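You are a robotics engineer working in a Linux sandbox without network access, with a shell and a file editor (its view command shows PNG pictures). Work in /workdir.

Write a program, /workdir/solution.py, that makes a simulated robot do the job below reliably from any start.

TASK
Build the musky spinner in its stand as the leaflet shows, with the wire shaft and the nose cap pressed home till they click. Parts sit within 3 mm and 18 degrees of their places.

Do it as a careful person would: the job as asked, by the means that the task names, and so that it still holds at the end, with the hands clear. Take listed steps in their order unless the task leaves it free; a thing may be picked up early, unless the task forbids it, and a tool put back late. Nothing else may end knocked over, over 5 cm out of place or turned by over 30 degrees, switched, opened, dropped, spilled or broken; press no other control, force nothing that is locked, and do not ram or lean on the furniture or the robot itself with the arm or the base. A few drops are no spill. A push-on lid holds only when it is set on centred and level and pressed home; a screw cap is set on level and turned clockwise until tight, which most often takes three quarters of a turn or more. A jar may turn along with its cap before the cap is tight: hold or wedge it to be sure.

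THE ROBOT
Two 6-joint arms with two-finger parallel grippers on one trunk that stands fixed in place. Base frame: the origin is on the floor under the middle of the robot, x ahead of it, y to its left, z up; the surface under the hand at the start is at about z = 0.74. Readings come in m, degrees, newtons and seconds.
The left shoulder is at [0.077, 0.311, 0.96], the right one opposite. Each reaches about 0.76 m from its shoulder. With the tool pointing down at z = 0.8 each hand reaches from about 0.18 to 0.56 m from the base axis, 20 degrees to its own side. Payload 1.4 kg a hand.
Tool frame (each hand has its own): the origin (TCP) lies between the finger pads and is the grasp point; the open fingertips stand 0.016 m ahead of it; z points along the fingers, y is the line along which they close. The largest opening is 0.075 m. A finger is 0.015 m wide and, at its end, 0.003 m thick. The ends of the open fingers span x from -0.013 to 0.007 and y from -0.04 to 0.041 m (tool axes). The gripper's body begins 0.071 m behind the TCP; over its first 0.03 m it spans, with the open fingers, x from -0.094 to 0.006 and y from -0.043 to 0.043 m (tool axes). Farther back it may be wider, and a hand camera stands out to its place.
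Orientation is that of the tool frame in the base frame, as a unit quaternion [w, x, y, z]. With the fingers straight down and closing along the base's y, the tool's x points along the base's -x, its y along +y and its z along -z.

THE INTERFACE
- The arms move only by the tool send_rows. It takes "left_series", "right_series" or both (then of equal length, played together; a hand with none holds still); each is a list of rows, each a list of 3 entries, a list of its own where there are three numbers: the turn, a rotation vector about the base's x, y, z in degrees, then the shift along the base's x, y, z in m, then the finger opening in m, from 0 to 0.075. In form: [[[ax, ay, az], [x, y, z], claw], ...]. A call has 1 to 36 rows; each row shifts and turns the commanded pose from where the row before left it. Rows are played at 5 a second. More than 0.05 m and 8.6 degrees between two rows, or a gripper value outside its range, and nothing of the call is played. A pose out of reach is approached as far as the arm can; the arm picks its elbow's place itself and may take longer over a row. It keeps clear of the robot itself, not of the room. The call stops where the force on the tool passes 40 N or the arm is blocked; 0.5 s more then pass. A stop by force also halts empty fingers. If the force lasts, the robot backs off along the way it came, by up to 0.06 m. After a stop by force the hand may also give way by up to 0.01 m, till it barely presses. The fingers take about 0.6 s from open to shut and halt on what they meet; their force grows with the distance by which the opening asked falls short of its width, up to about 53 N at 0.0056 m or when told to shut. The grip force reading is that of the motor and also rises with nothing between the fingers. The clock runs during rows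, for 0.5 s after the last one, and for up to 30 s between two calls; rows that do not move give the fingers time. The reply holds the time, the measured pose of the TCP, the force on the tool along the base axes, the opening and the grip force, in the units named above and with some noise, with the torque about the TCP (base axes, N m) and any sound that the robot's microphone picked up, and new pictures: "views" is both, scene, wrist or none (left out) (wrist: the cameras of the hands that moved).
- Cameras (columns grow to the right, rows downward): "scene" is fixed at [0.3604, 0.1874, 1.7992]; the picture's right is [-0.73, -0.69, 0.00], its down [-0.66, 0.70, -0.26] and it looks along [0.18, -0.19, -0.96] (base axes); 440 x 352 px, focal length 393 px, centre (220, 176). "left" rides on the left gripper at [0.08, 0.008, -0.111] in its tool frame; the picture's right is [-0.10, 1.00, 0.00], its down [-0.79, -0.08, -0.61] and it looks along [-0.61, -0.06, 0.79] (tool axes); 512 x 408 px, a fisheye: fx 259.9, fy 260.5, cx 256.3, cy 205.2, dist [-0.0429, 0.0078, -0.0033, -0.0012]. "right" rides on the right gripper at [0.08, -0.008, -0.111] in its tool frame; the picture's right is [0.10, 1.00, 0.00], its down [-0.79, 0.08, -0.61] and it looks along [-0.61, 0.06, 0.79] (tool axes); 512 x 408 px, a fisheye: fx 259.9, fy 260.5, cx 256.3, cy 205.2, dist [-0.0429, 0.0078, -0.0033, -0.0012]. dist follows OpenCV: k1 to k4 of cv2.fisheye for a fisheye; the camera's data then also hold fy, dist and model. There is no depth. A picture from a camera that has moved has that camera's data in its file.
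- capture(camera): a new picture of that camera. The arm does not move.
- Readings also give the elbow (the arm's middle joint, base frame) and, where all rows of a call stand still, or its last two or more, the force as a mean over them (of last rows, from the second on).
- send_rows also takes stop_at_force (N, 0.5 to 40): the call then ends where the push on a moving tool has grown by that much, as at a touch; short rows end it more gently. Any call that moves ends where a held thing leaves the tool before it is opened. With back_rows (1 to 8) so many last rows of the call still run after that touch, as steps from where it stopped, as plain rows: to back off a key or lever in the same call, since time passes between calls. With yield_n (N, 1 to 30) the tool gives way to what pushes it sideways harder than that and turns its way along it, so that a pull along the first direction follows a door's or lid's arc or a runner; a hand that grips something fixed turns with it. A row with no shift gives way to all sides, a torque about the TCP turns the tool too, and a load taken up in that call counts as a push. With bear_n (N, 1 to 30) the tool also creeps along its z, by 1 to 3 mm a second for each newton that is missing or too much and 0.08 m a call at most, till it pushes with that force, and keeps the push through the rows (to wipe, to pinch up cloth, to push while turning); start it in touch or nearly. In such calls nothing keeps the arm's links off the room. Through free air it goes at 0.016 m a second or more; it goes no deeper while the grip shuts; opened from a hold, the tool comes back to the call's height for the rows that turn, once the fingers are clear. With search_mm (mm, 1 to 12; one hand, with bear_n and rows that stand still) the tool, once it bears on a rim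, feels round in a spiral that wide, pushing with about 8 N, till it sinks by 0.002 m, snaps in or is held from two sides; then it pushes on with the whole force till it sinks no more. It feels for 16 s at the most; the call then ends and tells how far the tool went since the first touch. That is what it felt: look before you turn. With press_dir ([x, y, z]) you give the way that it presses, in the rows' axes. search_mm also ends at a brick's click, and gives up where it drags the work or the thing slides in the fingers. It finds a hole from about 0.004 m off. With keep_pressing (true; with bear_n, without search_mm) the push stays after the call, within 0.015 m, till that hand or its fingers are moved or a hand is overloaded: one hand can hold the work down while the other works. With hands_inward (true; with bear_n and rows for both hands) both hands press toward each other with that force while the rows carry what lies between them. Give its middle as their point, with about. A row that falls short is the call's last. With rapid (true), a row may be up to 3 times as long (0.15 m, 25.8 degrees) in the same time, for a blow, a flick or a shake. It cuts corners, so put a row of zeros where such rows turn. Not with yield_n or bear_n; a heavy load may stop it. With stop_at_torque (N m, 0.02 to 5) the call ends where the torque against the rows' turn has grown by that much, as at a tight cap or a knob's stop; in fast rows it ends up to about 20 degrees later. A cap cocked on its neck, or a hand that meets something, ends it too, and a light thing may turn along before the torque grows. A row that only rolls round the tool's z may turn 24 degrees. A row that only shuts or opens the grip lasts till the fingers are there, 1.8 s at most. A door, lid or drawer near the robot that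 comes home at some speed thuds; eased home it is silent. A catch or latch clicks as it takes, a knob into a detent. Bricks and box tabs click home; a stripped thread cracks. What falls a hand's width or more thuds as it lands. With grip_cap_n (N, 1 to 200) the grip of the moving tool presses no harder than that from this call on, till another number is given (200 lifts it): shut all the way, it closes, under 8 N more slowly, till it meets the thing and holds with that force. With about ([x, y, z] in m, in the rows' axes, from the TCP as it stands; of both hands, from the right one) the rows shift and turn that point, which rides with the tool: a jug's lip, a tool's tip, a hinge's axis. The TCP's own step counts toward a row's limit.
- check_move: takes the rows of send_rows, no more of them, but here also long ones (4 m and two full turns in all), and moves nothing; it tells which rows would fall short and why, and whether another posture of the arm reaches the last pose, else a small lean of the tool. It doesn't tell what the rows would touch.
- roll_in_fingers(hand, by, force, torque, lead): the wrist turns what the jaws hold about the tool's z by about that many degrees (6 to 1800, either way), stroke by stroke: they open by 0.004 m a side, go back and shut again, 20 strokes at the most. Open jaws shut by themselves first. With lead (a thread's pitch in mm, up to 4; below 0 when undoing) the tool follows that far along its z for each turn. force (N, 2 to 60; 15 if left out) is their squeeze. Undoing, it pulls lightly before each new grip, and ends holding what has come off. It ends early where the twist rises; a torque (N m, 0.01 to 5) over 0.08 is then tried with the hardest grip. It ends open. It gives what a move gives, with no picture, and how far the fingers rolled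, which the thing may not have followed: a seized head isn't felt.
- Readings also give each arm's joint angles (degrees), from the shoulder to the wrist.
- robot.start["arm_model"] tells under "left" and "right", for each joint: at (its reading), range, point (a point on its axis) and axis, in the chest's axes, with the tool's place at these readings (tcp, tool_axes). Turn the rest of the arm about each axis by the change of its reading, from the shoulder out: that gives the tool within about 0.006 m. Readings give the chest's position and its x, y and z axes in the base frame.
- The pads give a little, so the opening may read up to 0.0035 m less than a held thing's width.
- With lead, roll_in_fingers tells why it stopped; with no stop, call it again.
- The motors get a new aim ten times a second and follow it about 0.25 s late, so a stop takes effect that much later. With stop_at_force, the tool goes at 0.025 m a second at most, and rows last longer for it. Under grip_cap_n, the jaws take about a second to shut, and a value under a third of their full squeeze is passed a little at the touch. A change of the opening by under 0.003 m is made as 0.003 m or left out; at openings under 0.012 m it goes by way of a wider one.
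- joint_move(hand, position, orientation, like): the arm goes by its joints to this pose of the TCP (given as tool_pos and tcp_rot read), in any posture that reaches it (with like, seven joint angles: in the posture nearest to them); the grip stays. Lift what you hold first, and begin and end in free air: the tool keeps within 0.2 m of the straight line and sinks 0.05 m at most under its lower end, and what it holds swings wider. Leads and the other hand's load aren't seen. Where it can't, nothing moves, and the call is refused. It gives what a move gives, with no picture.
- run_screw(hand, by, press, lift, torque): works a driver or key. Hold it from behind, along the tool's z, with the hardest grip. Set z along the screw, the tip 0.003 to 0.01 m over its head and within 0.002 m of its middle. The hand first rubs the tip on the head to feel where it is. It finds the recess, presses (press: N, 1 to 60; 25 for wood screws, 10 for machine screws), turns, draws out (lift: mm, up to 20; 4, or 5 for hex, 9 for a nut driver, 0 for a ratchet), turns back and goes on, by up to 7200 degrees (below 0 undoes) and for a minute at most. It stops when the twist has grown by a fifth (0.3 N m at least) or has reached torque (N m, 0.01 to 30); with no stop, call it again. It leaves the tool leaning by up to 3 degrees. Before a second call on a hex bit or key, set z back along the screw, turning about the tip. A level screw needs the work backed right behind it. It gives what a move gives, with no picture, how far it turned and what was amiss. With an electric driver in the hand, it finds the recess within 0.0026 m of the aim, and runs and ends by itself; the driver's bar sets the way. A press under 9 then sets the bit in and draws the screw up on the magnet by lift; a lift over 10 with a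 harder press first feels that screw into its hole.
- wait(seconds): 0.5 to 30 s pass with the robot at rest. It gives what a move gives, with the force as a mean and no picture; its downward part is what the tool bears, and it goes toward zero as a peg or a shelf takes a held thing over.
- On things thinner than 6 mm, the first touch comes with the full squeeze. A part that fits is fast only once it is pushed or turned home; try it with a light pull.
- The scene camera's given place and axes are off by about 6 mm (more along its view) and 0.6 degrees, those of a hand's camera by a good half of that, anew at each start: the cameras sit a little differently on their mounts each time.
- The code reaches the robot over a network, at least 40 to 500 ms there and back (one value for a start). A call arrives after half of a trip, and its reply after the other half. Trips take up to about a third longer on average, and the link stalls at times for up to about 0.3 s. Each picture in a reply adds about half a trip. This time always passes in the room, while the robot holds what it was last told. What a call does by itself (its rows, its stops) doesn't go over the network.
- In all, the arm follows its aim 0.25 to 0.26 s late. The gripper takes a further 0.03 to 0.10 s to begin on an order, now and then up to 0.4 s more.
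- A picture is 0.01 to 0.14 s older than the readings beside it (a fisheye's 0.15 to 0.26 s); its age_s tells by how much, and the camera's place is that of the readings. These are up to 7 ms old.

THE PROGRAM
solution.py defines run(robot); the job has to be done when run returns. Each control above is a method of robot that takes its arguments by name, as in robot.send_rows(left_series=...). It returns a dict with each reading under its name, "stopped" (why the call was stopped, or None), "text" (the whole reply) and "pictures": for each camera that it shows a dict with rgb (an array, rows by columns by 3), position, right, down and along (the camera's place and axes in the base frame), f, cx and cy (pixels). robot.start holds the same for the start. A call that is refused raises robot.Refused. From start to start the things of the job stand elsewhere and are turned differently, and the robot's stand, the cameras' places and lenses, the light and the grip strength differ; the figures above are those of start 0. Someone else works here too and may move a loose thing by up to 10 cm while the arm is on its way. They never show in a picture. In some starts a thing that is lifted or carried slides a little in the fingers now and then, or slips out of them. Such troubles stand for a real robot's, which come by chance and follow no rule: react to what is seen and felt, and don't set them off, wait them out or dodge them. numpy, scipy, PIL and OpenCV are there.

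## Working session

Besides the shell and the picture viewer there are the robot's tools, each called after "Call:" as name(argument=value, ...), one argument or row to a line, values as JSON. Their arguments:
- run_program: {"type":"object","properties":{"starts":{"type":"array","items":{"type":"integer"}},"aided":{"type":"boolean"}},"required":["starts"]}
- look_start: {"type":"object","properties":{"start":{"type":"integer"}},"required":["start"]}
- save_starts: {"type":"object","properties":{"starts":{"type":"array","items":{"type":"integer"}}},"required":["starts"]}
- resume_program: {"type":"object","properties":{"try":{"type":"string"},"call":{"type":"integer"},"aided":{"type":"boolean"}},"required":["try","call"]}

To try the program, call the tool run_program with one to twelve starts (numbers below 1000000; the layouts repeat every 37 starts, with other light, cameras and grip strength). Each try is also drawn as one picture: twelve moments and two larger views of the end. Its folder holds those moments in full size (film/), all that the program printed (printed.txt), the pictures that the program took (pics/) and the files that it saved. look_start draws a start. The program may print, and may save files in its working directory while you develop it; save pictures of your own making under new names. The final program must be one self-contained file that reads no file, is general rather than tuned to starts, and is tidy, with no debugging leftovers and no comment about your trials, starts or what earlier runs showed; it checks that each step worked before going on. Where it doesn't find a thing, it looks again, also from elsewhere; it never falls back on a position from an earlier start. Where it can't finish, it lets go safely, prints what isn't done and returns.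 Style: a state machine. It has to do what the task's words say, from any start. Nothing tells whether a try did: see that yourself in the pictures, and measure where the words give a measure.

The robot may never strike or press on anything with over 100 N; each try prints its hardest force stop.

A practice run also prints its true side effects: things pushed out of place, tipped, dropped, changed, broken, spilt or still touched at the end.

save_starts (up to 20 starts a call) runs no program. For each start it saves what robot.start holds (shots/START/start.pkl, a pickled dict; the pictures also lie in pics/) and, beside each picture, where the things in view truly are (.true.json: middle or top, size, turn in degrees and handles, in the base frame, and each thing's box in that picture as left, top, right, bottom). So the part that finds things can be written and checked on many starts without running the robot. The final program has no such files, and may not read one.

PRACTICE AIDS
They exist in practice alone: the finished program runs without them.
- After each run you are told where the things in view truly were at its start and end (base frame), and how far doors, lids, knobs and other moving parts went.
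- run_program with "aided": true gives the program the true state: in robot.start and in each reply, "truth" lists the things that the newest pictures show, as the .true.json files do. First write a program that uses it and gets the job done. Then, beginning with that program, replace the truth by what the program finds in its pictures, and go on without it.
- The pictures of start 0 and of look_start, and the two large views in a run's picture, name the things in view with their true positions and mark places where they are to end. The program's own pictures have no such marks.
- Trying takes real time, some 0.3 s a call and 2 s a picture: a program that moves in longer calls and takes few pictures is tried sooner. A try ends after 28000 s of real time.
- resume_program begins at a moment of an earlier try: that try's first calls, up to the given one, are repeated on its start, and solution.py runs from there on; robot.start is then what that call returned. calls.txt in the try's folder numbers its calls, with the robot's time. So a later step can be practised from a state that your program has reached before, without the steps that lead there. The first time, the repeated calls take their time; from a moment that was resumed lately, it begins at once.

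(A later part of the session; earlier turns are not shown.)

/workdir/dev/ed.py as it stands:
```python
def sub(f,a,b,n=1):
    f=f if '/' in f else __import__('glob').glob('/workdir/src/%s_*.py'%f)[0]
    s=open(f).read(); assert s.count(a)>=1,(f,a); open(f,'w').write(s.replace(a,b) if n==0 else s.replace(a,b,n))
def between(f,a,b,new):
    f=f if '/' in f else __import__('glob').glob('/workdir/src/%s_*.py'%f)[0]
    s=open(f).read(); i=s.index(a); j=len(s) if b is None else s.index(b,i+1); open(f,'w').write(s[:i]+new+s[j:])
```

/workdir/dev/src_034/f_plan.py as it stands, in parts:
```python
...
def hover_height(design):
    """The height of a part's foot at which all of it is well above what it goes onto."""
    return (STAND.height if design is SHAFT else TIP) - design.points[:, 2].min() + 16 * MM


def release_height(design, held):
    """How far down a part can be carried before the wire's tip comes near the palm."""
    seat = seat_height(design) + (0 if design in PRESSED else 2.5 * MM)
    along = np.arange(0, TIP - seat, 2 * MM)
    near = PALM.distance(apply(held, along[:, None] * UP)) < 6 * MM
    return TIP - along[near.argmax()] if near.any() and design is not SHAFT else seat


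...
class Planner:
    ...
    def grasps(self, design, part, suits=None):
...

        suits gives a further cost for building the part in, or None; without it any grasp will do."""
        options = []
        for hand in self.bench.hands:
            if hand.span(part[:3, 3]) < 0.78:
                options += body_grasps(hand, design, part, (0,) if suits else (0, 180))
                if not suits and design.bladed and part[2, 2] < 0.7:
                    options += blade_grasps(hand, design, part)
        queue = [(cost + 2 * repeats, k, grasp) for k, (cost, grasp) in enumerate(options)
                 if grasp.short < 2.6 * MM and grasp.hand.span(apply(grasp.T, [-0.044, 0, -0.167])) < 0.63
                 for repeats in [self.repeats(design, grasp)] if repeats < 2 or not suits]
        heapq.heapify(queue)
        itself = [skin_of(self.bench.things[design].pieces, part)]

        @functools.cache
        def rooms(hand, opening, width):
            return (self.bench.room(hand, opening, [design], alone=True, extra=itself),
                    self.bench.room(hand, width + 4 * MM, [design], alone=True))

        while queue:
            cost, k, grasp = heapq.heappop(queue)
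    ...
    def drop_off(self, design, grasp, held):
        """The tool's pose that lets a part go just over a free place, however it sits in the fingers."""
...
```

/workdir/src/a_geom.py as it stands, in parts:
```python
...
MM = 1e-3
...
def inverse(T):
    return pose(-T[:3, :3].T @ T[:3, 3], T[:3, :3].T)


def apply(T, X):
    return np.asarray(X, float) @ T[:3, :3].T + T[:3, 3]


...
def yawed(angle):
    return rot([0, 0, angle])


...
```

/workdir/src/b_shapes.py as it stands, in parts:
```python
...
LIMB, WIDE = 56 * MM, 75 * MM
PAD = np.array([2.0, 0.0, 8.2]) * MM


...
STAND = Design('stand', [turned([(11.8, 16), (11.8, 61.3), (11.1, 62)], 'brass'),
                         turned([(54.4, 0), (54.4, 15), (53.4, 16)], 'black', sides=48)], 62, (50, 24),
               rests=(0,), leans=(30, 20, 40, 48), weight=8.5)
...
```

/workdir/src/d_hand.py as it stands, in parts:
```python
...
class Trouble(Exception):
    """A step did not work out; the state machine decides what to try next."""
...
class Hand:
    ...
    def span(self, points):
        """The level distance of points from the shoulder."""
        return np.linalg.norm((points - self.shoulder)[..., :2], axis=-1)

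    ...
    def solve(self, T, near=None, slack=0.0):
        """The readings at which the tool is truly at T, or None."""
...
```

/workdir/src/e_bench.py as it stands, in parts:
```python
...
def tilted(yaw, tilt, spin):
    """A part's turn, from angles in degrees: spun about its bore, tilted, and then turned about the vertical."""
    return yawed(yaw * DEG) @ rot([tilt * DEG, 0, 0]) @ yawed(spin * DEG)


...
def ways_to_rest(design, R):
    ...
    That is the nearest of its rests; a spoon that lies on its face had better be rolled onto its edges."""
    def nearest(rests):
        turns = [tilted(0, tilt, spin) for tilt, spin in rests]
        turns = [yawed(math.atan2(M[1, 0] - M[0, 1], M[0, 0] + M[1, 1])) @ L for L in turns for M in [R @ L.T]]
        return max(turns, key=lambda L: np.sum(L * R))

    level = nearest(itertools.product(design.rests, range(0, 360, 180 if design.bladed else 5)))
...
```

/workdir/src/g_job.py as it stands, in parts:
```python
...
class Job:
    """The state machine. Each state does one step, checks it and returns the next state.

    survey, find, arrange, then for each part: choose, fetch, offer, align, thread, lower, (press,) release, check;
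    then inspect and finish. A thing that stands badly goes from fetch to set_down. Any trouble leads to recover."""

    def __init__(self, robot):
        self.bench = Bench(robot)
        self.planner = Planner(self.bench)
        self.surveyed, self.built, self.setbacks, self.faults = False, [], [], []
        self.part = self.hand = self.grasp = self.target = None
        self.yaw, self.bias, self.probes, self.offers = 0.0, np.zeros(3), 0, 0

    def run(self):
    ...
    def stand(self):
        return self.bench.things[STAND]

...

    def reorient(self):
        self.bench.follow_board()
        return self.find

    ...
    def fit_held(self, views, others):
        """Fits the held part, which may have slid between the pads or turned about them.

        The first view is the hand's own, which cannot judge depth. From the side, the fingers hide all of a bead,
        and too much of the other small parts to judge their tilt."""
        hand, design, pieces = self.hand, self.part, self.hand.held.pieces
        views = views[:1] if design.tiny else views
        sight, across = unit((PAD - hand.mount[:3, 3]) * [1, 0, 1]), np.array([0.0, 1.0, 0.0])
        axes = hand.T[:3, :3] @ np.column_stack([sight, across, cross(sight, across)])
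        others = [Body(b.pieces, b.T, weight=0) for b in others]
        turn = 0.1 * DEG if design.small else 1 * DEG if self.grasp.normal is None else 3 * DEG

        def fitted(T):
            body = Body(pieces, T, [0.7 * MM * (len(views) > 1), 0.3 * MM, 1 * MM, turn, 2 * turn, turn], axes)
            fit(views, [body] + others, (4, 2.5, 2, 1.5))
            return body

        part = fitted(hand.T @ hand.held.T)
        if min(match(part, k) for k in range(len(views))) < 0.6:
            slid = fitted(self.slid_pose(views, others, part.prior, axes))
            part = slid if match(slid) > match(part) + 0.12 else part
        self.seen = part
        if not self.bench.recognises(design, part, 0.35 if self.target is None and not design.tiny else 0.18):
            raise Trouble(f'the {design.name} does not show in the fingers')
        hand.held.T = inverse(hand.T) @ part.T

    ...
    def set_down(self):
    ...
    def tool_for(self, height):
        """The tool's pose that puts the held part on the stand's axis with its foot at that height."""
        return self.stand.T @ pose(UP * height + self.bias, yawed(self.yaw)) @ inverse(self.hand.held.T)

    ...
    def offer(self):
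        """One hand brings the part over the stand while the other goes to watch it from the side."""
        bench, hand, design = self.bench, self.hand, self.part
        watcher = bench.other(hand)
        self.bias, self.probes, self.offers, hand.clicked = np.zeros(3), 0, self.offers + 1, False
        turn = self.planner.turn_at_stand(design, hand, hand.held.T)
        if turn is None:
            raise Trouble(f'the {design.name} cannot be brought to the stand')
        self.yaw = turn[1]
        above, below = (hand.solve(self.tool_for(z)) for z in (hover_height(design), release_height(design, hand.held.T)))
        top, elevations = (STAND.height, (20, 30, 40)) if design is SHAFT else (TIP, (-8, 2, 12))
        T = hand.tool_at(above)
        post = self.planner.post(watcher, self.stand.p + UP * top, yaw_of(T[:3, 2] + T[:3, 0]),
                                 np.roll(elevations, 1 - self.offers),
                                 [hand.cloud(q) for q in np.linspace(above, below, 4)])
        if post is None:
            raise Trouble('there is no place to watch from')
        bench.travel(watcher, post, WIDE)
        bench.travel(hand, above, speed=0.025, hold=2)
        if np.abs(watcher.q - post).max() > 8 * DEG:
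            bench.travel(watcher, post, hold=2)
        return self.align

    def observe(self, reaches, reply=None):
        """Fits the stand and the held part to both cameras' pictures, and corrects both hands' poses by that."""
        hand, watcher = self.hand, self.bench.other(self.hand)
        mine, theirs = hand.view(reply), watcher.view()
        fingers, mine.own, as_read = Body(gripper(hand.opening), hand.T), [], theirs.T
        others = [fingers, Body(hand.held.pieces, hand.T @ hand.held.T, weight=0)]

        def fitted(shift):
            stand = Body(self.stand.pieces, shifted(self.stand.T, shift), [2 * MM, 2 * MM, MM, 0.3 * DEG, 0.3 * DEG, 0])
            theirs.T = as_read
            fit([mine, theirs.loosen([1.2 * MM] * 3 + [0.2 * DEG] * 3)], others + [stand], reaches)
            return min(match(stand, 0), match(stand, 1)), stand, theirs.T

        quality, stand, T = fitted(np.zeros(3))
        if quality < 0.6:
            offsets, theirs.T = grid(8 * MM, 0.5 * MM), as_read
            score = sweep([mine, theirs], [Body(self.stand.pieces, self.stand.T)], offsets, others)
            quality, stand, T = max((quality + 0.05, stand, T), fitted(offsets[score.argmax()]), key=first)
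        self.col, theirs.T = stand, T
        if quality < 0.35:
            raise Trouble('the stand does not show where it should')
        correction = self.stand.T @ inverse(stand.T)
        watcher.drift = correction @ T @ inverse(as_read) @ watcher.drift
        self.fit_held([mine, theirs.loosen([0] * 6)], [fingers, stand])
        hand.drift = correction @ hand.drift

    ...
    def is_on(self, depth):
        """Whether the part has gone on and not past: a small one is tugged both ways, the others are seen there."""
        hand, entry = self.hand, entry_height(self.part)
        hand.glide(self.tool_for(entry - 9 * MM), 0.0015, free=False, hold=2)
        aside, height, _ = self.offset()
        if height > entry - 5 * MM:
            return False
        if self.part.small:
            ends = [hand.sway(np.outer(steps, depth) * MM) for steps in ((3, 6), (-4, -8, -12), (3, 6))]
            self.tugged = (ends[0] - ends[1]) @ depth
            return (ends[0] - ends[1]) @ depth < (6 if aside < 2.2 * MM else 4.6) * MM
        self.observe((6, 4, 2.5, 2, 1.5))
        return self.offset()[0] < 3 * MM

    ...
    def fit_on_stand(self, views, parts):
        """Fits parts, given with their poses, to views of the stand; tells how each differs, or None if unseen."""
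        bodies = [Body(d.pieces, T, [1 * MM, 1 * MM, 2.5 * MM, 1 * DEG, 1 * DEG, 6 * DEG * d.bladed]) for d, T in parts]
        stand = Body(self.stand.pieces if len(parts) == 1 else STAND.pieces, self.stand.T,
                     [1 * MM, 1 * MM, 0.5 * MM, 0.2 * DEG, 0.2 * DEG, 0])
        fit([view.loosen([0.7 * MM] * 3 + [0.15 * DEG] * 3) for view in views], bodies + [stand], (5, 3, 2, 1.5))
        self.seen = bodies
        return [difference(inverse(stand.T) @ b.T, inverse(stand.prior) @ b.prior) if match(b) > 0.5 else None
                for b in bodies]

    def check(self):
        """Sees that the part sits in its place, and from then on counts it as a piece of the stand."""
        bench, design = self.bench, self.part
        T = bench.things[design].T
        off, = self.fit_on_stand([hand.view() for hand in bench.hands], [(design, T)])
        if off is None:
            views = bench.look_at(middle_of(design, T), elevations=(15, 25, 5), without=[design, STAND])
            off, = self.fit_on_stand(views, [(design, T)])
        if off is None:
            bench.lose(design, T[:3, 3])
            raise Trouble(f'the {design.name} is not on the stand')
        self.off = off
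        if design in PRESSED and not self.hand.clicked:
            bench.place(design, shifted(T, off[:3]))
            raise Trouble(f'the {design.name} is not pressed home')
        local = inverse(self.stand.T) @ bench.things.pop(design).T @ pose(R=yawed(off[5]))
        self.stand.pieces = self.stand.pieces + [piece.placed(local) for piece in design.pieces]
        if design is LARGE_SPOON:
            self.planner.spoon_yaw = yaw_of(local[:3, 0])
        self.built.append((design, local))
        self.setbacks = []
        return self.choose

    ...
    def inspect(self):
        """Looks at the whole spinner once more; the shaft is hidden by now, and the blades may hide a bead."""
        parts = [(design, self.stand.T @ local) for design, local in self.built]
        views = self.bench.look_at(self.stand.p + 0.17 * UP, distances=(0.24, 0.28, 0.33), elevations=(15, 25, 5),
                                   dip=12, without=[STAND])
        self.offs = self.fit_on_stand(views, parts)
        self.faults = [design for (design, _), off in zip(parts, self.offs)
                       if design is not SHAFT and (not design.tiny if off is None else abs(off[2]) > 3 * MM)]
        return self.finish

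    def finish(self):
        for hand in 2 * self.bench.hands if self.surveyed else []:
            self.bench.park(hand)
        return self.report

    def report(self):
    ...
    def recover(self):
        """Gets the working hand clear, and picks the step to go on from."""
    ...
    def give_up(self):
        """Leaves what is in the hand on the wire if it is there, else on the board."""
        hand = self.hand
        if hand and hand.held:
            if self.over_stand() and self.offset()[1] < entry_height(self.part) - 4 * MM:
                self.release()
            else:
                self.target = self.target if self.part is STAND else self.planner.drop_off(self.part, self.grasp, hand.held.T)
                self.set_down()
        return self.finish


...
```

```bash
cd /workdir && cat src/d_hand.py
```

```text
# ---------------------------------------------------------------- one arm

class Trouble(Exception):
    """A step did not work out; the state machine decides what to try next."""


class NoWay(Trouble):
    """An arm has no clear way to where it should go, or has fallen short of it."""


class Hand:
    """An arm with its gripper and camera. Poses are true ones, in the frame of the board."""
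    # Errors between readings and truth: joint zeros, place of the shoulder, tool, sag, gear play.
    USUAL = np.concatenate([np.zeros(10), [-0.7 * DEG], np.zeros(7), np.radians([.04, .05, .25, -.11, -.03, -.035])])
    SPREAD = np.concatenate([np.radians([4, 1, 1, 3, 3, 3]), [.04, .04, .003], np.radians([.5, .5, .01]),
                             [.0007] * 3, np.radians([.15] * 3), np.radians([.02, .03, .15, .03, .02, .02])])
    PLAY = 0.125 * DEG
    FRICTION = np.radians([.1, .24, .14, .14, .06, .05])
    STIFFNESS = np.array([80.0, 80.0, 80.0, 10.0, 10.0, 10.0])

    def __init__(self, robot, name):
        self.robot, self.name = robot, name
        self.side = 1 if name == 'left' else -1
        self.chain = Chain(self.side)
        self.frame = pose()
        self.errors, self.drift = self.USUAL.copy(), pose()
        self.q, self.play = None, np.zeros(6)
        self.load, self.way = np.zeros(6), np.zeros(6)
        self.read(robot.start)
        self.aim, self.claw = self.q.copy(), WIDE
        self.mount = inverse(self.chain.forward(self.q)) @ self.camera_as_read(robot.start['pictures'][name])
        self.held, self.burden, self.clicked, self.trail = None, 0.0, False, []

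    @staticmethod
    def camera_as_read(picture):
        U, _, V = np.linalg.svd(np.array([picture['right'], picture['down'], picture['along']], float).T)
        return pose(picture['position'], U @ V)

    def read(self, reply):
        """Takes the joint angles from a reply, sharpened by the finer readings of the tool's pose."""
        w, x, y, z = reply[self.name + '_tcp_rot']
        tool = pose(reply[self.name + '_tool_pos'], Rotation.from_quat([x, y, z, w]).as_matrix())
        q = np.radians(np.delete(reply[self.name + '_joint angles'], 2))
        T, J = self.chain.jacobian(q)
        weight = np.repeat([5.0, 0.7], 3)
        q = q + np.linalg.lstsq(np.vstack([J * weight[:, None], np.eye(6)]),
                                np.append(difference(tool, T) * weight, np.zeros(6)), rcond=None)[0]
        self.pass_through(q)
        self.opening = reply[self.name + '_opening']
        self.force = np.array(reply[self.name + '_wrist_force'])

    def pass_through(self, q):
        if self.q is not None:
            self.play = np.clip(self.play + (q - self.q) / self.PLAY, -1, 1)
        self.q = q

    # -- from readings to truth and back

    def bent(self, q, play, errors):
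        """The true joint angles at these readings."""
        T, points, axes = self.chain.links(q)
        masses = np.array([1.5, 1.0, 0.45, 0.4, 0.6])
        centres = np.vstack([(points[1:5] + points[2:]) / 2, apply(T, [-0.04, 0, -0.09])])
        outward = cross(axes[1], UP)
        torque = [9.81 * masses[j - 1:] @ ((centres[j - 1:] - points[j]) @ outward) for j in (1, 2, 3)]
        true = q + errors[:6]
        true[1:4] += errors[18:21] * torque
        true[[0, 4, 5]] += errors[21:] * play[[0, 4, 5]]
        return true

    def base(self, errors):
        shoulder = self.chain.points[0]
        return self.drift @ self.frame @ nudged(pose(shoulder), errors[6:12]) @ pose(-shoulder)

    def tool_at(self, q, play=None, errors=None):
        errors = self.errors if errors is None else errors
        true = self.bent(q, self.play if play is None else play, errors)
        return self.base(errors) @ self.chain.forward(true) @ nudged(pose(), errors[12:18])

    @property
    def T(self):
        return self.tool_at(self.q)

    @property
    def pads(self):
        return apply(self.T, PAD)

    @property
    def shoulder(self):
        return apply(self.base(self.errors), self.chain.points[0])

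    def bearing(self, point):
        return yaw_of(point - self.shoulder)

    def span(self, points):
        """The level distance of points from the shoulder."""
        return np.linalg.norm((points - self.shoulder)[..., :2], axis=-1)

    @staticmethod
    def shortfall(q):
        """How much nearer the shoulder the tool may truly be than the readings tell; it grows with the stretch."""
        return 0.35 * MM / math.sin(max(q[2] - 14 * DEG, 18 * DEG) / 2) ** 2

    def solve(self, T, near=None, slack=0.0):
        """The readings at which the tool is truly at T, or None."""
        goal = inverse(self.base(self.errors)) @ T @ inverse(nudged(pose(), self.errors[12:18]))
        true = self.chain.solve(goal, None if near is None else near + self.errors[:6], slack)
        if true is None:
            return None
        q = true - self.errors[:6]
        q = q + true - self.bent(q, self.play, self.errors)
        room = 3 * DEG + slack
        return q if ((q > Chain.LOW - room) & (q < Chain.HIGH + room)).all() else None

    def calibrate(self, misses, rounds=3):
        """Fits the errors so that misses(errors), in standard deviations, become small."""
        for _ in range(rounds):
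            r = misses(self.errors)
            J = np.array([misses(self.errors + 1e-3 * d) - r for d in np.diag(self.SPREAD)]).T / 1e-3
            x, dx = (self.errors - self.USUAL) / self.SPREAD, np.zeros(len(self.SPREAD))
            for k in range(5):
                w = 1 / (1 + ((r + J @ dx) / 2.5) ** 2) if k else np.ones(len(r))
                dx = -np.linalg.solve(J.T @ (J * w[:, None]) + np.eye(len(x)), J.T @ (w * r) + x)
            self.errors = self.errors + dx * self.SPREAD

    # -- moving

    def give(self, force, q):
        """How far the joints' aims have to lead for the pads to exert this force."""
        T, J = self.chain.jacobian(q + self.errors[:6])
        return J.T @ np.append(force, cross(T[:3, :3] @ PAD, force)) / self.STIFFNESS

    def lead(self, q):
        """How far the aims lead the joints there, for their load, their friction and what the hand carries."""
        return self.load + self.way * self.FRICTION + self.give(self.burden * UP, q)

    def rows(self, aims):
        poses = [self.chain.forward(q) for q in [self.aim] + list(aims)]
        places = np.round([T[:3, 3] - poses[0][:3, 3] for T in poses], 4)
        return [[np.degrees(difference(b, a)[3:]).tolist(), step.tolist(), float(self.claw)]
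                for a, b, step in zip(poses, poses[1:], np.diff(places, axis=0))]

    def paced(self, aims):
        """The aims, with more put in wherever a step is too long for a row."""
        steps = []
        for a, b in zip([self.aim] + list(aims), aims):
            d = difference(self.chain.forward(b), self.chain.forward(a))
            count = math.ceil(max(np.linalg.norm(d[:3]) / 0.045, np.linalg.norm(d[3:]) / (8 * DEG), 1))
            steps += list(np.linspace(a, b, count + 1)[1:])
        return steps

    def first_short(self, aims):
        """The index of the first of these aims that the robot would refuse to reach, or None."""
        verdict = self.robot.check_move(**{self.name + '_series': self.rows(aims)})
        short = re.search(r'fall short: row (\d+)', verdict['text'])
        return short and int(short[1]) - 1

    def play_rows(self, aims, hold=0, picture=False, opening=None, **options):
        """Leads the joints' aims through these angles, a row each, and reads where the arm has got to.

        hold: so many still rows follow. opening: the fingers go to it in those."""
        rows, hold = self.rows(self.paced(aims)), max(hold, 3 * picture)
        if opening not in (None, self.claw):
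            self.claw, hold = opening, 6
        rows += [[[0, 0, 0], [0, 0, 0], float(self.claw)]] * hold
        lag = self.lead(self.q) - self.way * self.FRICTION
        for aim in aims[:-2]:
            self.pass_through(np.clip(self.q, aim - lag - self.FRICTION, aim - lag + self.FRICTION))
        for k in range(0, len(rows), 36):
            views = 'wrist' if picture and k + 36 >= len(rows) else 'none'
            try:
                reply = self.robot.send_rows(**{self.name + '_series': rows[k:k + 36]}, views=views, **options)
            except self.robot.Refused as refusal:
                reply = dict(self.robot.wait(seconds=0.5), stopped=str(refusal))
            self.clicked |= re.search('heard:.*(snap|click)', reply['text']) is not None
            if reply['stopped'] or 'out of reach' in reply['text']:
                self.read(self.robot.wait(seconds=0.5))
                self.aim, self.load = self.q, -self.give(self.burden * UP, self.q)
                if not reply['stopped'] and not len(aims):
                    return reply
                raise Trouble(reply['stopped']) if reply['stopped'] else NoWay(f'the {self.name} arm falls short')
        self.read(reply)
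        self.aim = aims[-1] if len(aims) else self.aim
        return reply

    def drive(self, path, free=True, **options):
        """Makes the joints follow a path. free: the tool touches nothing, so where they end tells their load."""
        start, aims = self.q, []
        for last, q in zip([start] + path, path):
            self.way = np.clip(self.way + (q - last) / (0.25 * DEG), -1, 1)
            aims.append(q + self.lead(q))
        reply = self.play_rows(aims, **options)
        if free:
            trust = 0.9 if np.abs(self.q - start).max() > 5 * DEG else 0.55
            self.load = self.load + trust * (self.aim - self.q - self.lead(self.q))
            if np.abs(self.load).max() > 3 * DEG and not self.burden:
                self.aim, self.load = self.q + self.way * self.FRICTION, np.zeros(6)
        return reply

    def bear(self, weight):
        """Takes up a weight that rests in the fingers, or gives it back to its support, without moving it."""
        change, self.burden = self.give((weight - self.burden) * UP, self.q), weight
        if change.any():
            self.play_rows([self.aim + change * share for share in np.linspace(0.1, 1, 10)], hold=2)

    def eased(self, corners, speed):
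        """A path through joint angles on straight lines of the joints, easing in and out of each."""
        path, last = [], self.q
        for q in corners:
            mid = self.chain.forward((last + q) / 2)
            span = np.abs(difference(self.chain.forward(q), mid)) + np.abs(difference(mid, self.chain.forward(last)))
            n = math.ceil(max(np.linalg.norm(span[:3]) / speed, np.linalg.norm(span[3:]) / (5 * DEG),
                              np.abs(q - last).max() / (6 * DEG), 0.5) + 1)
            s = np.arange(1, n + 1) / n
            path += [last + (q - last) * t for t in s - 0.25 * np.sin(2 * math.pi * s) / (2 * math.pi)]
            last = q
        return path

    def follow(self, corners, speed=0.03, **options):
        path = self.eased(corners, speed)
        self.trail = (self.trail + [self.q] + corners[:-1])[-6:]
        return self.drive(path, **options)

    def allowed(self, corners):
        """Whether the robot's own care for its arms lets this one go that way."""
        path = self.eased(corners, 0.035)
        return self.first_short([q + self.lead(q) for q in path[::-1 - (len(path) - 1) // 36][::-1]]) is None

    def line(self, T, step):
        """Joint angles along the straight way of the tool to T."""
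        start = self.T
        d = difference(T, start)
        n = math.ceil(max(np.linalg.norm(d[:3]) / step, np.linalg.norm(d[3:]) / (3 * DEG), 1e-3))
        path = [self.q]
        for k in range(1, n + 1):
            path.append(self.solve(nudged(start, d * k / n), path[-1], slack=3 * DEG))
            if path[-1] is None:
                raise Trouble(f'the {self.name} arm cannot reach')
        return path[1:]

    def glide(self, T, step=0.006, **options):
        return self.drive(self.line(T, step), **options)

    def settle(self, T, within=1 * MM):
        """Goes to T, and corrects till the pads are that near to their place; it does not force its way."""
        miss = np.inf
        for _ in range(3):
            self.glide(T, 0.003)
            last, miss = miss, np.linalg.norm(self.pads - apply(T, PAD))
            if miss < within:
                break
            if miss > max(4 * MM, 0.8 * last):
                self.relax()
                raise Trouble(f'something is in the way of the {self.name} hand')

    def relax(self):
        """Takes the joints' aims back to where the joints are."""
        self.load, self.way = np.zeros(6), np.zeros(6)
        self.play_rows([self.q + self.lead(self.q)], hold=2)

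    def sway(self, shifts):
        """Leads the aim through shifts from where it is, and tells where the pads are then."""
        rest, J = self.aim, self.chain.jacobian(self.aim)[1]
        self.play_rows([rest + np.linalg.solve(J, np.append(d, [0, 0, 0])) for d in shifts], hold=2)
        return self.pads

    def stir(self, radius):
        """Leads the aim twice round a level circle, and back to its middle."""
        self.sway([yawed(k * 50 * DEG) @ [radius, 0, 0] for k in range(15)] + [np.zeros(3)])

    def strength(self, q):
        """How hard the pads can push down from these joint angles before the aims come too near the robot."""
        push, hull = self.give(-UP, q), self.hull(self.opening)
        for force in range(32, 8, -2):
            aim = q + force * push
            if (np.clip(aim, Chain.LOW, Chain.HIGH) == aim).all() and gap_to(
                    ROBOT, apply(self.chain.forward(aim), hull)) > 4 * MM:
                return force
        return 8

    def stroke(self, T, force):
        """From resting at T, pushes straight down with a force, as far as there is room, and eases off again."""
        q = self.line(T, 1.0)[-1]
        rest, push = q + self.lead(q), self.give(-UP, q)
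        aims = [rest + f * push for f in range(0, force + 1, 4)]
        short = self.first_short(aims + [aims[-1] + push])
        aims = aims if short is None else aims[:max(1, short - 1)]
        self.play_rows(aims + aims[::-1], hold=1)

    def grip(self, opening, force=200, **options):
        self.claw = float(np.clip(opening, 0, WIDE))
        return self.play_rows([], hold=3, grip_cap_n=force, **options)

    def close(self):
        """Shuts the fingers gently, and then with all their force."""
        self.grip(0, 20)
        self.grip(0)

    # -- seeing

    def view(self, reply=None):
        """The hand camera's picture from a reply, or a new one, at the pose that the readings give."""
        if reply is None or self.name not in reply['pictures']:
            reply = self.robot.capture(camera=self.name)
        view = View(reply['pictures'][self.name], self.T @ self.mount)
        view.hand, view.q, view.play, view.tool = self, self.q, self.play, self.T
        view.own = [Body(gripper(self.opening), self.T, weight=0)]
        return view

    def find_mount(self):
        """Places the camera on the gripper by the outlines of the open fingers."""
        picture, fits = self.robot.capture(camera=self.name)['pictures'][self.name], []
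        for nearer in np.arange(-12, 13, 3) * MM:
            view = View(picture, backed(self.mount, -nearer), [3 * MM] * 3 + [0.25 * DEG] * 3)
            fingers = Body(gripper(self.opening), pose())
            slide(view, view, [fingers], np.zeros(3), 18)
            fit([view], [fingers], (6, 4, 3))
            view.prior, view.x = self.mount, np.linalg.solve(view.basis, difference(view.T, self.mount))
            fit([view], [fingers], (3, 2, 1.5))
            fits.append((match(fingers), view.T))
        quality, mount = max(fits, key=first)
        if quality > 0.8:
            self.mount = mount
        return quality > 0.8

    # -- room

    def bones(self, q):
        """The joints of the arm from the shoulder to the gripper, and the tool's pose."""
        T, points, _ = self.chain.links(q + self.errors[:6])
        base = self.base(self.errors)
        return apply(base, points[1:]), base @ T

    def camera_box(self):
        return apply(self.mount, [0, 0, -0.01])

    def hull(self, opening):
        """Points on the gripper and its camera, in the tool's frame."""
        finger = np.vstack([p.skin for p in FINGER_PIECES]) + [0, opening / 2, 0]
        ball = self.camera_box() + 0.018 * unit([d for d in itertools.product((-1, 0, 1), repeat=3) if any(d)])
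        return np.vstack([finger, finger * [1, -1, 1], ball] + [p.skin for p in HAND_PIECES])

    def cloud(self, q=None, opening=None):
        """Points on the whole arm, for the other one to keep clear of."""
        joints, T = self.bones(self.q if q is None else q)
        spine = np.vstack([np.linspace(a, b, 7) for a, b in zip(joints, joints[1:])])
        flesh = spine[:, None] + LIMB * np.vstack([np.eye(3), -np.eye(3)])
        return np.vstack([flesh.reshape(-1, 3), apply(T, self.hull(self.opening if opening is None else opening))])

    def balls(self, q, hull):
        """Centres and radii of balls that cover the arm where the robot itself takes it to be."""
        T, joints, _ = self.chain.links(q)
        spine = np.vstack([np.linspace(a, b, 7) for a, b in zip(joints[1:], joints[2:])])
        return np.vstack([spine, apply(T, hull[::5])]), np.repeat([0.062, 0.0], [len(spine), len(hull[::5])])


class Room:
    """Distances between one arm and a cloud of points, the ground and what stands round the board."""
    LEVERS = np.array([.55, .55, .45, .27, .2, .14])

    def __init__(self, hand, points, opening, cargo=None, floor=-1.0, other=None):
        self.hand, self.points, self.opening, self.cargo, self.floor = hand, points, opening, cargo, floor
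        self.hull, self.to_robot = hand.hull(opening), inverse(hand.base(hand.errors))
        self.rival = other and other.balls(other.q, other.hull(other.opening))

    def of_tool(self, T, ease=0.0):
        """ease: so much is added to the distances of the fingertips, which are placed more exactly."""
        local = apply(inverse(T), self.points)
        local = local[(np.abs(local - [0, 0, -0.06]) < [0.14, 0.11, 0.125]).all(1)]
        gaps = [0.05]
        if len(local):
            folded = np.column_stack([local[:, 0], np.abs(local[:, 1]) - self.opening / 2, local[:, 2]])
            gaps += [piece.distance(folded).min() + ease * share for piece, share in zip(FINGER_PIECES, (1, 0.75, 0))]
            gaps += [piece.distance(local).min() for piece in HAND_PIECES]
            gaps.append(np.linalg.norm(local - self.hand.camera_box(), axis=1).min() - 0.018)
        X = apply(T, self.hull) + UP * ease * (self.hull[:, 2:] > -0.012)
        if self.cargo is not None:
            load = apply(T, self.cargo)
            near = self.points[((self.points > load.min(0) - 0.03) & (self.points < load.max(0) + 0.03)).all(1)]
            if len(near):
                gaps.append(cKDTree(load).query(near)[0].min() - 2 * MM)
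            X = np.vstack([X, load])
        gaps.append((X[:, 2] - np.maximum(ground(X), self.floor)).min())
        return min(gaps + [gap_to(KEEP_OUT, X), gap_to(ROBOT, apply(self.to_robot, X))])

    def of_arm(self, q, ease=0.0):
        joints, T = self.hand.bones(q)
        as_read = apply(self.hand.chain.forward(q), self.hull)
        gap = min(self.of_tool(T, ease), joints[:, 2].min() - 0.05, gap_to(ROBOT, as_read))
        if self.rival:
            centres, radii = self.hand.balls(q, self.hull)
            gap = min(gap, (cdist(centres, self.rival[0]) - radii[:, None] - self.rival[1]).min())
        high = self.points[self.points[:, 2] > joints[:, 2].min() - 0.1]
        if len(high):
            for a, b in zip(joints, joints[1:]):
                t = np.clip((high - a) @ (b - a) / ((b - a) @ (b - a)), 0, 1)
                gap = min(gap, np.linalg.norm(high - a - t[:, None] * (b - a), axis=1).min() - LIMB)
        return gap

    def passable(self, a, b, margins, most):
        """Whether the straight line of the joints from a to b keeps clear; the margins hold at its ends."""
        length = np.abs(b - a) @ self.LEVERS
        s = 0.0
        while s < length:
            needed = min(most, margins[0] + 4 * most * s, margins[1] + 4 * most * (length - s))
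            gap = self.of_arm(a + (b - a) * s / length)
            if gap < needed:
                return False
            s += max(gap, 0.012)
        return True

    def route(self, goal, thorough=False):
        """Corners of a clear way of the joints to the goal, with as wide a berth as can be had; or None."""
        hand = self.hand
        nodes = [hand.q, goal] + hand.trail * thorough
        for q, (up, back) in itertools.product(nodes[:2], ((.04, 0), (.1, 0), (0, .06), (.06, .1), (.16, .12))):
            T = hand.tool_at(q)
            nodes.append(hand.solve(shifted(T, up * UP - back * unit((T[:3, 3] - hand.shoulder) * [1, 1, 0])), q))
        nodes += [hand.solve(backed(hand.tool_at(q), 0.07), q) for q in nodes[:2]]
        for swing, posture in itertools.product((-15, 10, 35), ((-5, 105, 45), (15, 70, 20), (-25, 110, 40))):
            nodes.append(np.radians([swing, *posture, 90, 0]))
        way = self.shortest(nodes, 0.022) or self.shortest(nodes, 0.01)
        if way is None and thorough:
            scatter = np.random.default_rng(0).normal(size=(40, 6)) * np.linspace(0.01, 0.06, 40)[:, None]
            nodes += [np.clip(q + d / self.LEVERS, Chain.LOW, Chain.HIGH) for q in nodes[:2] for d in scatter]
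            way = self.shortest(nodes, 0.008)
        return way

    def shortest(self, nodes, most):
        """The shortest way from the first node to the second that keeps that far from things where it can."""
        nodes = [q for q in nodes if q is not None]
        margins = [self.of_arm(q) - 2 * MM for q in nodes]

        def length(a, b):
            return np.linalg.norm((nodes[a] - nodes[b]) * self.LEVERS)

        queue, done = [(0.0, 0.0, [0])], set()
        while queue:
            _, cost, way = heapq.heappop(queue)
            here = way[-1]
            if here in done or (len(way) > 1 and not self.passable(
                    nodes[way[-2]], nodes[here], (margins[way[-2]], margins[here]), most)):
                continue
            if here == 1:
                return [nodes[k] for k in way[1:]]
            done.add(here)
            for k in range(1, len(nodes)):
                if k not in done and (k == 1 or margins[k] > most / 2):
                    further = cost + length(here, k) + 0.03
                    heapq.heappush(queue, (further + length(k, 1), further, way + [k]))
        return None
```

```bash
cd /workdir && cp -r src dev/src_035 && cd dev && cat > _e.py <<'EOF'
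from ed import *
sub('g', "        self.seen = part\n", "")
sub('g', "        self.col, theirs.T = stand, T\n        if quality < 0.35:\n            raise Trouble('the stand does not show where it should')\n        correction = self.stand.T @ inverse(stand.T)\n",
    "        if quality < 0.35:\n            raise Trouble('the stand does not show where it should')\n        theirs.T, correction = T, self.stand.T @ inverse(stand.T)\n")
sub('g', "            self.tugged = (ends[0] - ends[1]) @ depth\n", "")
sub('g', "        self.seen = bodies\n", "")
sub('g', "        self.off = off\n", "")
sub('g', """        self.offs = self.fit_on_stand(views, parts)
        self.faults = [design for (design, _), off in zip(parts, self.offs)
""", """        self.faults = [design for (design, _), off in zip(parts, self.fit_on_stand(views, parts))
""")
sub('g', """    survey, find, arrange, then for each part: choose, fetch, offer, align, thread, lower, (press,) release, check;
    then inspect and finish. A thing that stands badly goes from fetch to set_down. Any trouble leads to recover.\"\"\"""",
"""    survey, find, arrange, then for each part: choose, fetch, offer, align, thread, lower, (press,) release, check;
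    then inspect, finish and report. A thing that stands badly goes from fetch to set_down. Any trouble leads to
    recover, which goes back to an earlier state; too many troubles with one part lead to give_up.\"\"\"""")
sub('g', "    def reorient(self):\n", "    def reorient(self):\n        \"\"\"Makes sure of the board's place before things are looked for again.\"\"\"\n")
sub('g', """        above, below = (hand.solve(self.tool_for(z)) for z in (hover_height(design), release_height(design, hand.held.T)))
""", """        heights = hover_height(design), release_height(design, hand.held.T)
        above, below = (hand.solve(self.tool_for(height)) for height in heights)
""")
sub('g', """                self.target = self.target if self.part is STAND else self.planner.drop_off(self.part, self.grasp, hand.held.T)
                self.set_down()
""", """                if self.part is not STAND:
                    self.target = self.planner.drop_off(self.part, self.grasp, hand.held.T)
                self.set_down()
""")
sub('f', """        queue = [(cost + 2 * repeats, k, grasp) for k, (cost, grasp) in enumerate(options)
                 if grasp.short < 2.6 * MM and grasp.hand.span(apply(grasp.T, [-0.044, 0, -0.167])) < 0.63
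                 for repeats in [self.repeats(design, grasp)] if repeats < 2 or not suits]
        heapq.heapify(queue)
""", """        queue = []
        for k, (cost, grasp) in enumerate(options):
            if grasp.short < 2.6 * MM and grasp.hand.span(apply(grasp.T, WRIST)) < 0.63:
                repeats = self.repeats(design, grasp)
                if repeats < 2 or not suits:
                    heapq.heappush(queue, (cost + 2 * repeats, k, grasp))
""")
sub('b', "PAD = np.array([2.0, 0.0, 8.2]) * MM\n", "PAD, WRIST = np.array([(2.0, 0.0, 8.2), (-44.0, 0.0, -167.0)]) * MM\n")
sub('e', """        def nearest""", """        def nearest""") if False else None
sub('e', """        turns = [tilted(0, tilt, spin) for tilt, spin in rests]
        turns = [yawed(math.atan2(M[1, 0] - M[0, 1], M[0, 0] + M[1, 1])) @ L for L in turns for M in [R @ L.T]]
        return max(turns, key=lambda L: np.sum(L * R))
""", """        turns = [aligned(tilted(0, tilt, spin)) for tilt, spin in rests]
        return max(turns, key=lambda L: np.sum(L * R))
""")
sub('e', """    def nearest(rests):
""", """    def aligned(L):
        M = R @ L.T
        return yawed(math.atan2(M[1, 0] - M[0, 1], M[0, 0] + M[1, 1])) @ L

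    def nearest(rests):
""")
EOF
python _e.py; cd ..; awk 'length > 120 {print FILENAME": "FNR": "length}' src/*.py; cat src/c_vision.py
```

```text
# ---------------------------------------------------------------- fitting shapes to pictures

class Frame:
    """A pose that a fit may change. spread: how far, as shifts and turns in the given axes."""

    def __init__(self, T, spread=(0,) * 6, axes=None):
        self.T = np.array(T, float)
        self.loosen(spread, axes)

    def loosen(self, spread, axes=None):
        self.prior = self.T.copy()
        basis = np.kron(np.eye(2), np.eye(3) if axes is None else axes) * np.asarray(spread, float)
        self.basis = basis[:, np.asarray(spread) > 0]
        self.x = np.zeros(self.basis.shape[1])
        self.information = np.eye(len(self.x))
        return self

    def step(self, dx):
        self.x = self.x + dx
        self.T = nudged(self.prior, self.basis @ self.x)

    @property
    def p(self):
        return self.T[:3, 3]


class Body(Frame):
    """A rigid thing made of convex pieces."""

    def __init__(self, pieces, T, spread=(0,) * 6, axes=None, weight=1.0):
        super().__init__(T, spread, axes)
        self.pieces, self.weight = pieces, weight


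class View(Frame):
    """A fisheye picture and the pose of its camera."""

    def __init__(self, picture, T, spread=(0,) * 6):
        super().__init__(T, spread)
        self.focal = np.array([picture['f'], picture.get('fy', picture['f'])], float)
        self.centre = np.array([picture['cx'], picture['cy']], float)
        self.lens = picture['dist']
        rgb = np.asarray(picture['rgb'], np.float32)
        rgb = rgb * (100 / np.percentile(rgb[::4, ::4].mean(2), 75))
        self.image = cv2.GaussianBlur(rgb, (0, 0), 0.6)
        self.height, self.width = rgb.shape[:2]
        step = np.linalg.norm(self.image[40:-40:3, 92:-90:3] - self.image[40:-40:3, 90:-92:3], axis=2)
        self.grain = max(1.0, float(np.median(step)))
        self.own = []
        self.tensor = None

    def bend(self, angle):
        a, k = np.minimum(angle, 1.3) ** 2, self.lens
        return 1 + a * (k[0] + a * (k[1] + a * (k[2] + a * k[3])))

    def pixels(self, Y):
        """Pixels of points given in the camera's frame."""
        r = np.hypot(Y[..., 0], Y[..., 1]) + 1e-12
        angle = np.arctan2(r, Y[..., 2])
        return Y[..., :2] * (angle * self.bend(angle) / r)[..., None] * self.focal + self.centre

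    def project(self, X):
        return self.pixels((np.asarray(X, float) - self.p) @ self.T[:3, :3])

    def trace(self, corners):
        """The whole pixels along a closed figure with these corners."""
        X = np.vstack([np.linspace(a, b, 25) for a, b in zip(corners, np.roll(corners, -1, 0))])
        return np.round(self.project(X)).astype(np.int32)

    def directions(self, uv):
        """Directions of pixels in the camera's frame."""
        x = (np.asarray(uv, float) - self.centre) / self.focal
        r = np.hypot(x[..., 0], x[..., 1]) + 1e-12
        angle = r
        for _ in range(6):
            angle = r / self.bend(angle)
        return np.concatenate([x * (np.sin(angle) / r)[..., None], np.cos(angle)[..., None]], -1)

    def rays(self, uv):
        return self.directions(uv) @ self.T[:3, :3].T

    def inside(self, uv, margin=3):
        d = uv - self.centre
        return ((uv[..., 0] > margin) & (uv[..., 0] < self.width - 1 - margin)
                & (uv[..., 1] > margin) & (uv[..., 1] < self.height - 1 - margin)
                & (np.hypot(d[..., 0], d[..., 1]) < 0.96 * self.focal[0] - margin))

    def sample(self, uv, image=None):
        image = self.image if image is None else image
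        grid = np.asarray(uv, np.float32)
        flat = grid.reshape(-1, grid.shape[-2], 2)
        out = cv2.remap(image, flat, None, cv2.INTER_LINEAR, borderMode=cv2.BORDER_REPLICATE)
        return out.reshape(grid.shape[:-1] + image.shape[2:])

    def own_outlines(self):
        found = [Outline(self, body, piece, 8.0) for body in self.own for piece in body.pieces]
        return [o for o in found if len(o.X)]

    def edge_support(self, uv, normal):
        """From 0 to 1: how clearly the picture has an edge with that normal at these pixels."""
        if self.tensor is None:
            gx, gy = (cv2.Sobel(self.image, cv2.CV_32F, i, 1 - i, scale=0.25) for i in (1, 0))
            self.tensor = np.dstack([(gx * gx).sum(2), (gx * gy).sum(2), (gy * gy).sum(2)])
        J = self.sample(uv, self.tensor)
        nx, ny = normal[..., 0], normal[..., 1]
        across = J[..., 0] * nx * nx + 2 * J[..., 1] * nx * ny + J[..., 2] * ny * ny
        strength = np.sqrt(np.maximum(0, across - 2 * (J[..., 0] + J[..., 2] - across)))
        return strength / (strength + 5 * self.grain)


class Outline:
    """Points along the silhouette of one piece in one view."""

    def __init__(self, view, body, piece, spacing):
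        self.body, self.piece = body, piece
        M = inverse(view.T) @ body.T
        Y = apply(M, piece.points)
        middle = Y.mean(0)
        self.X = np.zeros((0, 3))
        if Y[:, 2].max() < 0.01:
            return
        if piece.kind == 'solid':
            along = unit(middle)
            side = unit(cross(along, [0.3, 1.0, 0.1]))
            flat = Y @ np.array([side, cross(along, side)]).T / np.maximum(Y @ along, 1e-3)[:, None]
            order = cv2.convexHull(flat.astype(np.float32), returnPoints=False)[:, 0]
            order = np.append(order, order[0])
        else:
            order = np.arange(len(Y))
        corners, rays = piece.points[order], unit(Y[order])
        length = np.append(0, np.cumsum(np.linalg.norm(np.diff(rays, axis=0), axis=1))) * view.focal[0]
        count = int(np.clip(length[-1] / spacing, 6, 120))
        s = (np.arange(2 * count + 1) / (2 * count)) * length[-1]
        X = np.column_stack([np.interp(s, length, corners[:, i]) for i in range(3)])
        Y = apply(M, X)
        uv = view.pixels(Y)
        tangent = unit(uv[2::2] - uv[:-2:2])
        self.polygon, self.X, self.uv = uv.astype(np.float32), X[1::2], uv[1::2]
        self.low, self.high = uv.min(0), uv.max(0)
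        self.depth, self.camera = np.linalg.norm(Y[1::2], axis=1), inverse(M)
        self.normal = np.column_stack([tangent[:, 1], -tangent[:, 0]])
        self.usable = view.inside(self.uv) & (piece.kind == 'solid' or Y[1::2, 2] > 0.01)
        if piece.zone is not None:
            self.usable &= piece.zone(self.X)

    def meets(self, rays):
        """How far rays, given in the camera's frame, go before they meet the piece."""
        return self.piece.meets(self.camera[:3, 3], rays @ self.camera[:3, :3].T)


def outlines(view, bodies, spacing=2.5):
    """The silhouettes of the bodies, with the hidden stretches marked as not usable."""
    found = [Outline(view, body, piece, spacing) for body in bodies + view.own for piece in body.pieces]
    found = [o for o in found if len(o.X) and view.inside(o.uv, -30).any()]
    solids = [o for o in found if o.piece.kind == 'solid']
    low, high = np.array([o.low for o in solids]) - 4, np.array([o.high for o in solids]) + 4
    for o in found:
        o.usable &= o.body.weight > 0 and o.piece.colour is not None
        if not solids or not o.usable.any():
            continue
        gap = (3.5 if o.piece.kind == 'wire' else 1.6) * o.normal
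        rays = view.directions(np.stack([o.uv + gap, o.uv - gap])).reshape(-1, 3)
        for k in np.flatnonzero(((low < o.high) & (high > o.low)).all(1)):
            if solids[k] is not o:
                outside, inside = solids[k].meets(rays).reshape(2, -1)
                if solids[k].piece.colour == o.piece.colour:
                    o.usable &= np.isinf(outside)
                o.usable &= np.minimum(outside, inside) > o.depth - 1 * MM
    return [o for o in found if o.usable.any()]


def ridge_profile(profile):
    """How much each sample differs from both its neighbours 3 pixels away (samples every half pixel)."""
    before, after = profile[:, 6:-6] - profile[:, :-12], profile[:, 6:-6] - profile[:, 12:]
    return np.maximum(0, np.linalg.norm(before + after, axis=2) - np.linalg.norm(before - after, axis=2)) / 2


def find_edges(view, o, reach):
    """For each usable point of an outline: the offset of the nearest clear edge, and its strength."""
    uv, normal = o.uv[o.usable], o.normal[o.usable]
    pad = 3.0 if o.piece.kind == 'wire' else 0.75
    s = np.arange(-reach - 0.5 - pad, reach + 0.51 + pad, 0.5)
    points = uv[:, None] + normal[:, None] * s[:, None]
    along = 0.7 * normal[:, None, ::-1] * [1, -1]
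    profile = (view.sample(points + along) + view.sample(points - along)) / 2
    if o.piece.kind == 'wire':
        strength, s = ridge_profile(profile), s[6:-6]
    else:
        strength, s = np.linalg.norm(profile[:, 3:] - profile[:, :-3], axis=2), s[:-3] + 0.75
    a, b, c = strength[:, :-2], strength[:, 1:-1], strength[:, 2:]
    score = ((b >= a) & (b > c)) * b / (b + 6 * view.grain) * np.exp(-0.5 * (s[1:-1] / (0.8 * reach)) ** 2)
    rows, best = np.arange(len(uv)), score.argmax(1)
    a, b, c = a[rows, best], b[rows, best], c[rows, best]
    offset = s[1:-1][best] + 0.25 * (a - c) / np.minimum(a - 2 * b + c, -1e-6)
    clear = (score[rows, best] > 0) * np.clip(b / view.grain / 2.5 - 0.6, 0, 1)
    return np.clip(offset, -reach - 1, reach + 1), clear


def fit(views, bodies, reaches=(5, 3, 2, 1.5)):
    """Moves the loose views and bodies till the silhouettes lie on the pictures' edges.

    Sets body.seen: for each view, the numbers of outline points that are in sight and that match."""
    frames = [f for f in views + bodies + [b for v in views for b in v.own] if len(f.x)]
    ends = np.cumsum([0] + [len(f.x) for f in frames])
    slot = {id(f): slice(a, b) for f, a, b in zip(frames, ends, ends[1:])}
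    for reach in reaches:
        planes = []
        for view in views:
            for o in outlines(view, bodies):
                offset, clear = find_edges(view, o, reach)
                normal = o.normal[o.usable]
                uv = o.uv[o.usable] + normal * offset[:, None]
                plane = unit(cross(view.directions(uv), view.directions(uv + normal[:, ::-1] * [1, -1])))
                planes.append((view, o.body, o.X[o.usable], plane, clear))
        scale = max(0.45, 0.3 * reach)
        for _ in range(3):
            H = np.eye(ends[-1])
            g = np.concatenate([f.x for f in frames] + [[]])
            for body in bodies + [b for v in views for b in v.own]:
                body.seen = np.zeros((len(views), 2))
            for view, body, X, plane, clear in planes:
                W = apply(body.T, X)
                arm = W - view.p
                slope = plane @ view.T[:3, :3].T * (view.focal[0] / np.linalg.norm(arm, axis=1))[:, None]
                miss = (slope * arm).sum(1)
                body.seen[views.index(view)] += len(X), (clear * (np.abs(miss) < 1)).sum()
                weight = body.weight * clear / (1 + (miss / scale) ** 2) ** 2 / (2 * scale) ** 2
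                J = np.zeros((len(X), ends[-1]))
                if len(body.x):
                    J[:, slot[id(body)]] = np.hstack([slope, cross(W - body.p, slope)]) @ body.basis
                if len(view.x):
                    J[:, slot[id(view)]] = -np.hstack([slope, cross(arm, slope)]) @ view.basis
                H += J.T @ (J * weight[:, None])
                g += J.T @ (weight * miss)
            if not frames:
                return
            dx = -np.linalg.solve(H, g)
            for f in frames:
                f.step(dx[slot[id(f)]])
    covariance = np.linalg.inv(H)
    for f in frames:
        f.information = np.linalg.inv(covariance[slot[id(f)], slot[id(f)]])


def match(body, view=slice(None)):
    """The share of a fitted body's visible outline that lies on edges."""
    total, good = body.seen[view].reshape(-1, 2).sum(0)
    return good / max(total, 12)


def best_shift(view, bodies, reach, others=()):
    """The picture shift, up to the reach in pixels, that best lays the bodies' outlines on edges."""
    found = [o for o in outlines(view, list(bodies) + list(others), 3.5) if o.body in bodies
             and o.piece.kind != 'wire']
    if not found:
        return np.zeros(2), 0.0
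    uv = np.vstack([o.uv[o.usable] for o in found])
    normal = np.vstack([o.normal[o.usable] for o in found])
    steps = np.arange(-round(reach), round(reach) + 1)
    shifts = np.array(list(itertools.product(steps, steps)), float)
    score = view.edge_support(uv + shifts[:, None], normal).mean(1)
    best = np.argmax(score * (1 - 0.15 * (shifts ** 2).sum(1) / reach ** 2))
    return shifts[best], float(score[best])


def slide(view, frame, bodies, point, reach, others=()):
    """Coarse fit: moves the frame, a body or the view, so that the bodies round the point meet the picture."""
    shift, score = best_shift(view, bodies, reach, others)
    ray = view.rays(view.project(point) + shift)
    across = np.eye(3) - np.outer(ray, ray)
    J = across @ np.hstack([np.eye(3), cross(np.eye(3), point - frame.p).T]) @ frame.basis
    wanted = across @ (point - view.p)
    frame.step(np.linalg.lstsq(J, wanted if frame is view else -wanted, rcond=1e-3)[0])
    return score


def sweep(views, bodies, offsets, others=()):
    """For each offset of the bodies: how well their outlines lie on the edges of the views."""
    total, count = np.zeros(len(offsets)), np.full(len(offsets), 15.0)
    for view in views:
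        found = [o for o in outlines(view, bodies + list(others), 4.0) if o.body in bodies]
        if found:
            uv = view.project(np.vstack([apply(o.body.T, o.X[o.usable]) for o in found]) + offsets[:, None])
            seen = view.inside(uv)
            total += (view.edge_support(uv, np.vstack([o.normal[o.usable] for o in found])) * seen).sum(1)
            count += seen.sum(1)
    return total / count


def support(view, body, others):
    """From 0 to 1: how well the visible outline of a body lies on the edges of a view."""
    found = [o for o in outlines(view, [body] + others, 1.5) if o.body is body]
    edges = [view.edge_support(o.uv[o.usable], o.normal[o.usable]) for o in found]
    return sum(e.sum() for e in edges) / (8 + sum(len(e) for e in edges))


def grid(reach, step):
    """Level offsets out to the reach."""
    s = np.arange(-round(reach / step), round(reach / step) + 1) * step
    return np.array([(x, y, 0.0) for x in s for y in s if math.hypot(x, y) <= reach + 1e-9])


class EdgeMap:
    """For the pixels round a point of a view, and eight directions: how well an edge near them supports an outline."""
    HALF = 110

    def __init__(self, view, point):
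        self.view, self.corner = view, np.round(view.project(point)) - self.HALF
        uv = np.dstack(np.meshgrid(*[np.arange(2 * self.HALF + 1.0)] * 2)) + self.corner
        self.blind = (~view.inside(uv)).astype(np.uint8)
        for o in view.own_outlines():
            cv2.fillPoly(self.blind, [np.round(o.polygon - self.corner).astype(np.int32)], 1)
        self.blind = cv2.dilate(self.blind, np.ones((7, 7))) > 0
        self.sharp = [view.edge_support(uv, np.array([-math.sin(a), math.cos(a)])) for a in np.arange(8) * math.pi / 8]
        self.spread = None

    def widen(self, width):
        """Lets the edges count out to about this many pixels."""
        disc = cv2.getStructuringElement(cv2.MORPH_ELLIPSE, (2 * (width // 2) + 1,) * 2)
        maps = [np.sqrt(cv2.GaussianBlur(cv2.dilate(m, disc), (0, 0), 0.5 * width + 0.1)) for m in self.sharp]
        self.spread = np.where(self.blind, np.mean(maps) + 0.1, maps)

    def score(self, loops):
        """The mean support of closed curves, whose points run along the last axis but one."""
        uv = self.view.project(loops) - self.corner
        along = np.roll(uv, 1, -2) - np.roll(uv, -1, -2)
        direction = np.round(np.arctan2(along[..., 1], along[..., 0]) * 8 / math.pi).astype(int) % 8
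        u, v = np.moveaxis(np.clip(uv + 0.5, 0, 2 * self.HALF).astype(int), -1, 0)
        return self.spread[direction, v, u].mean(-1)
```

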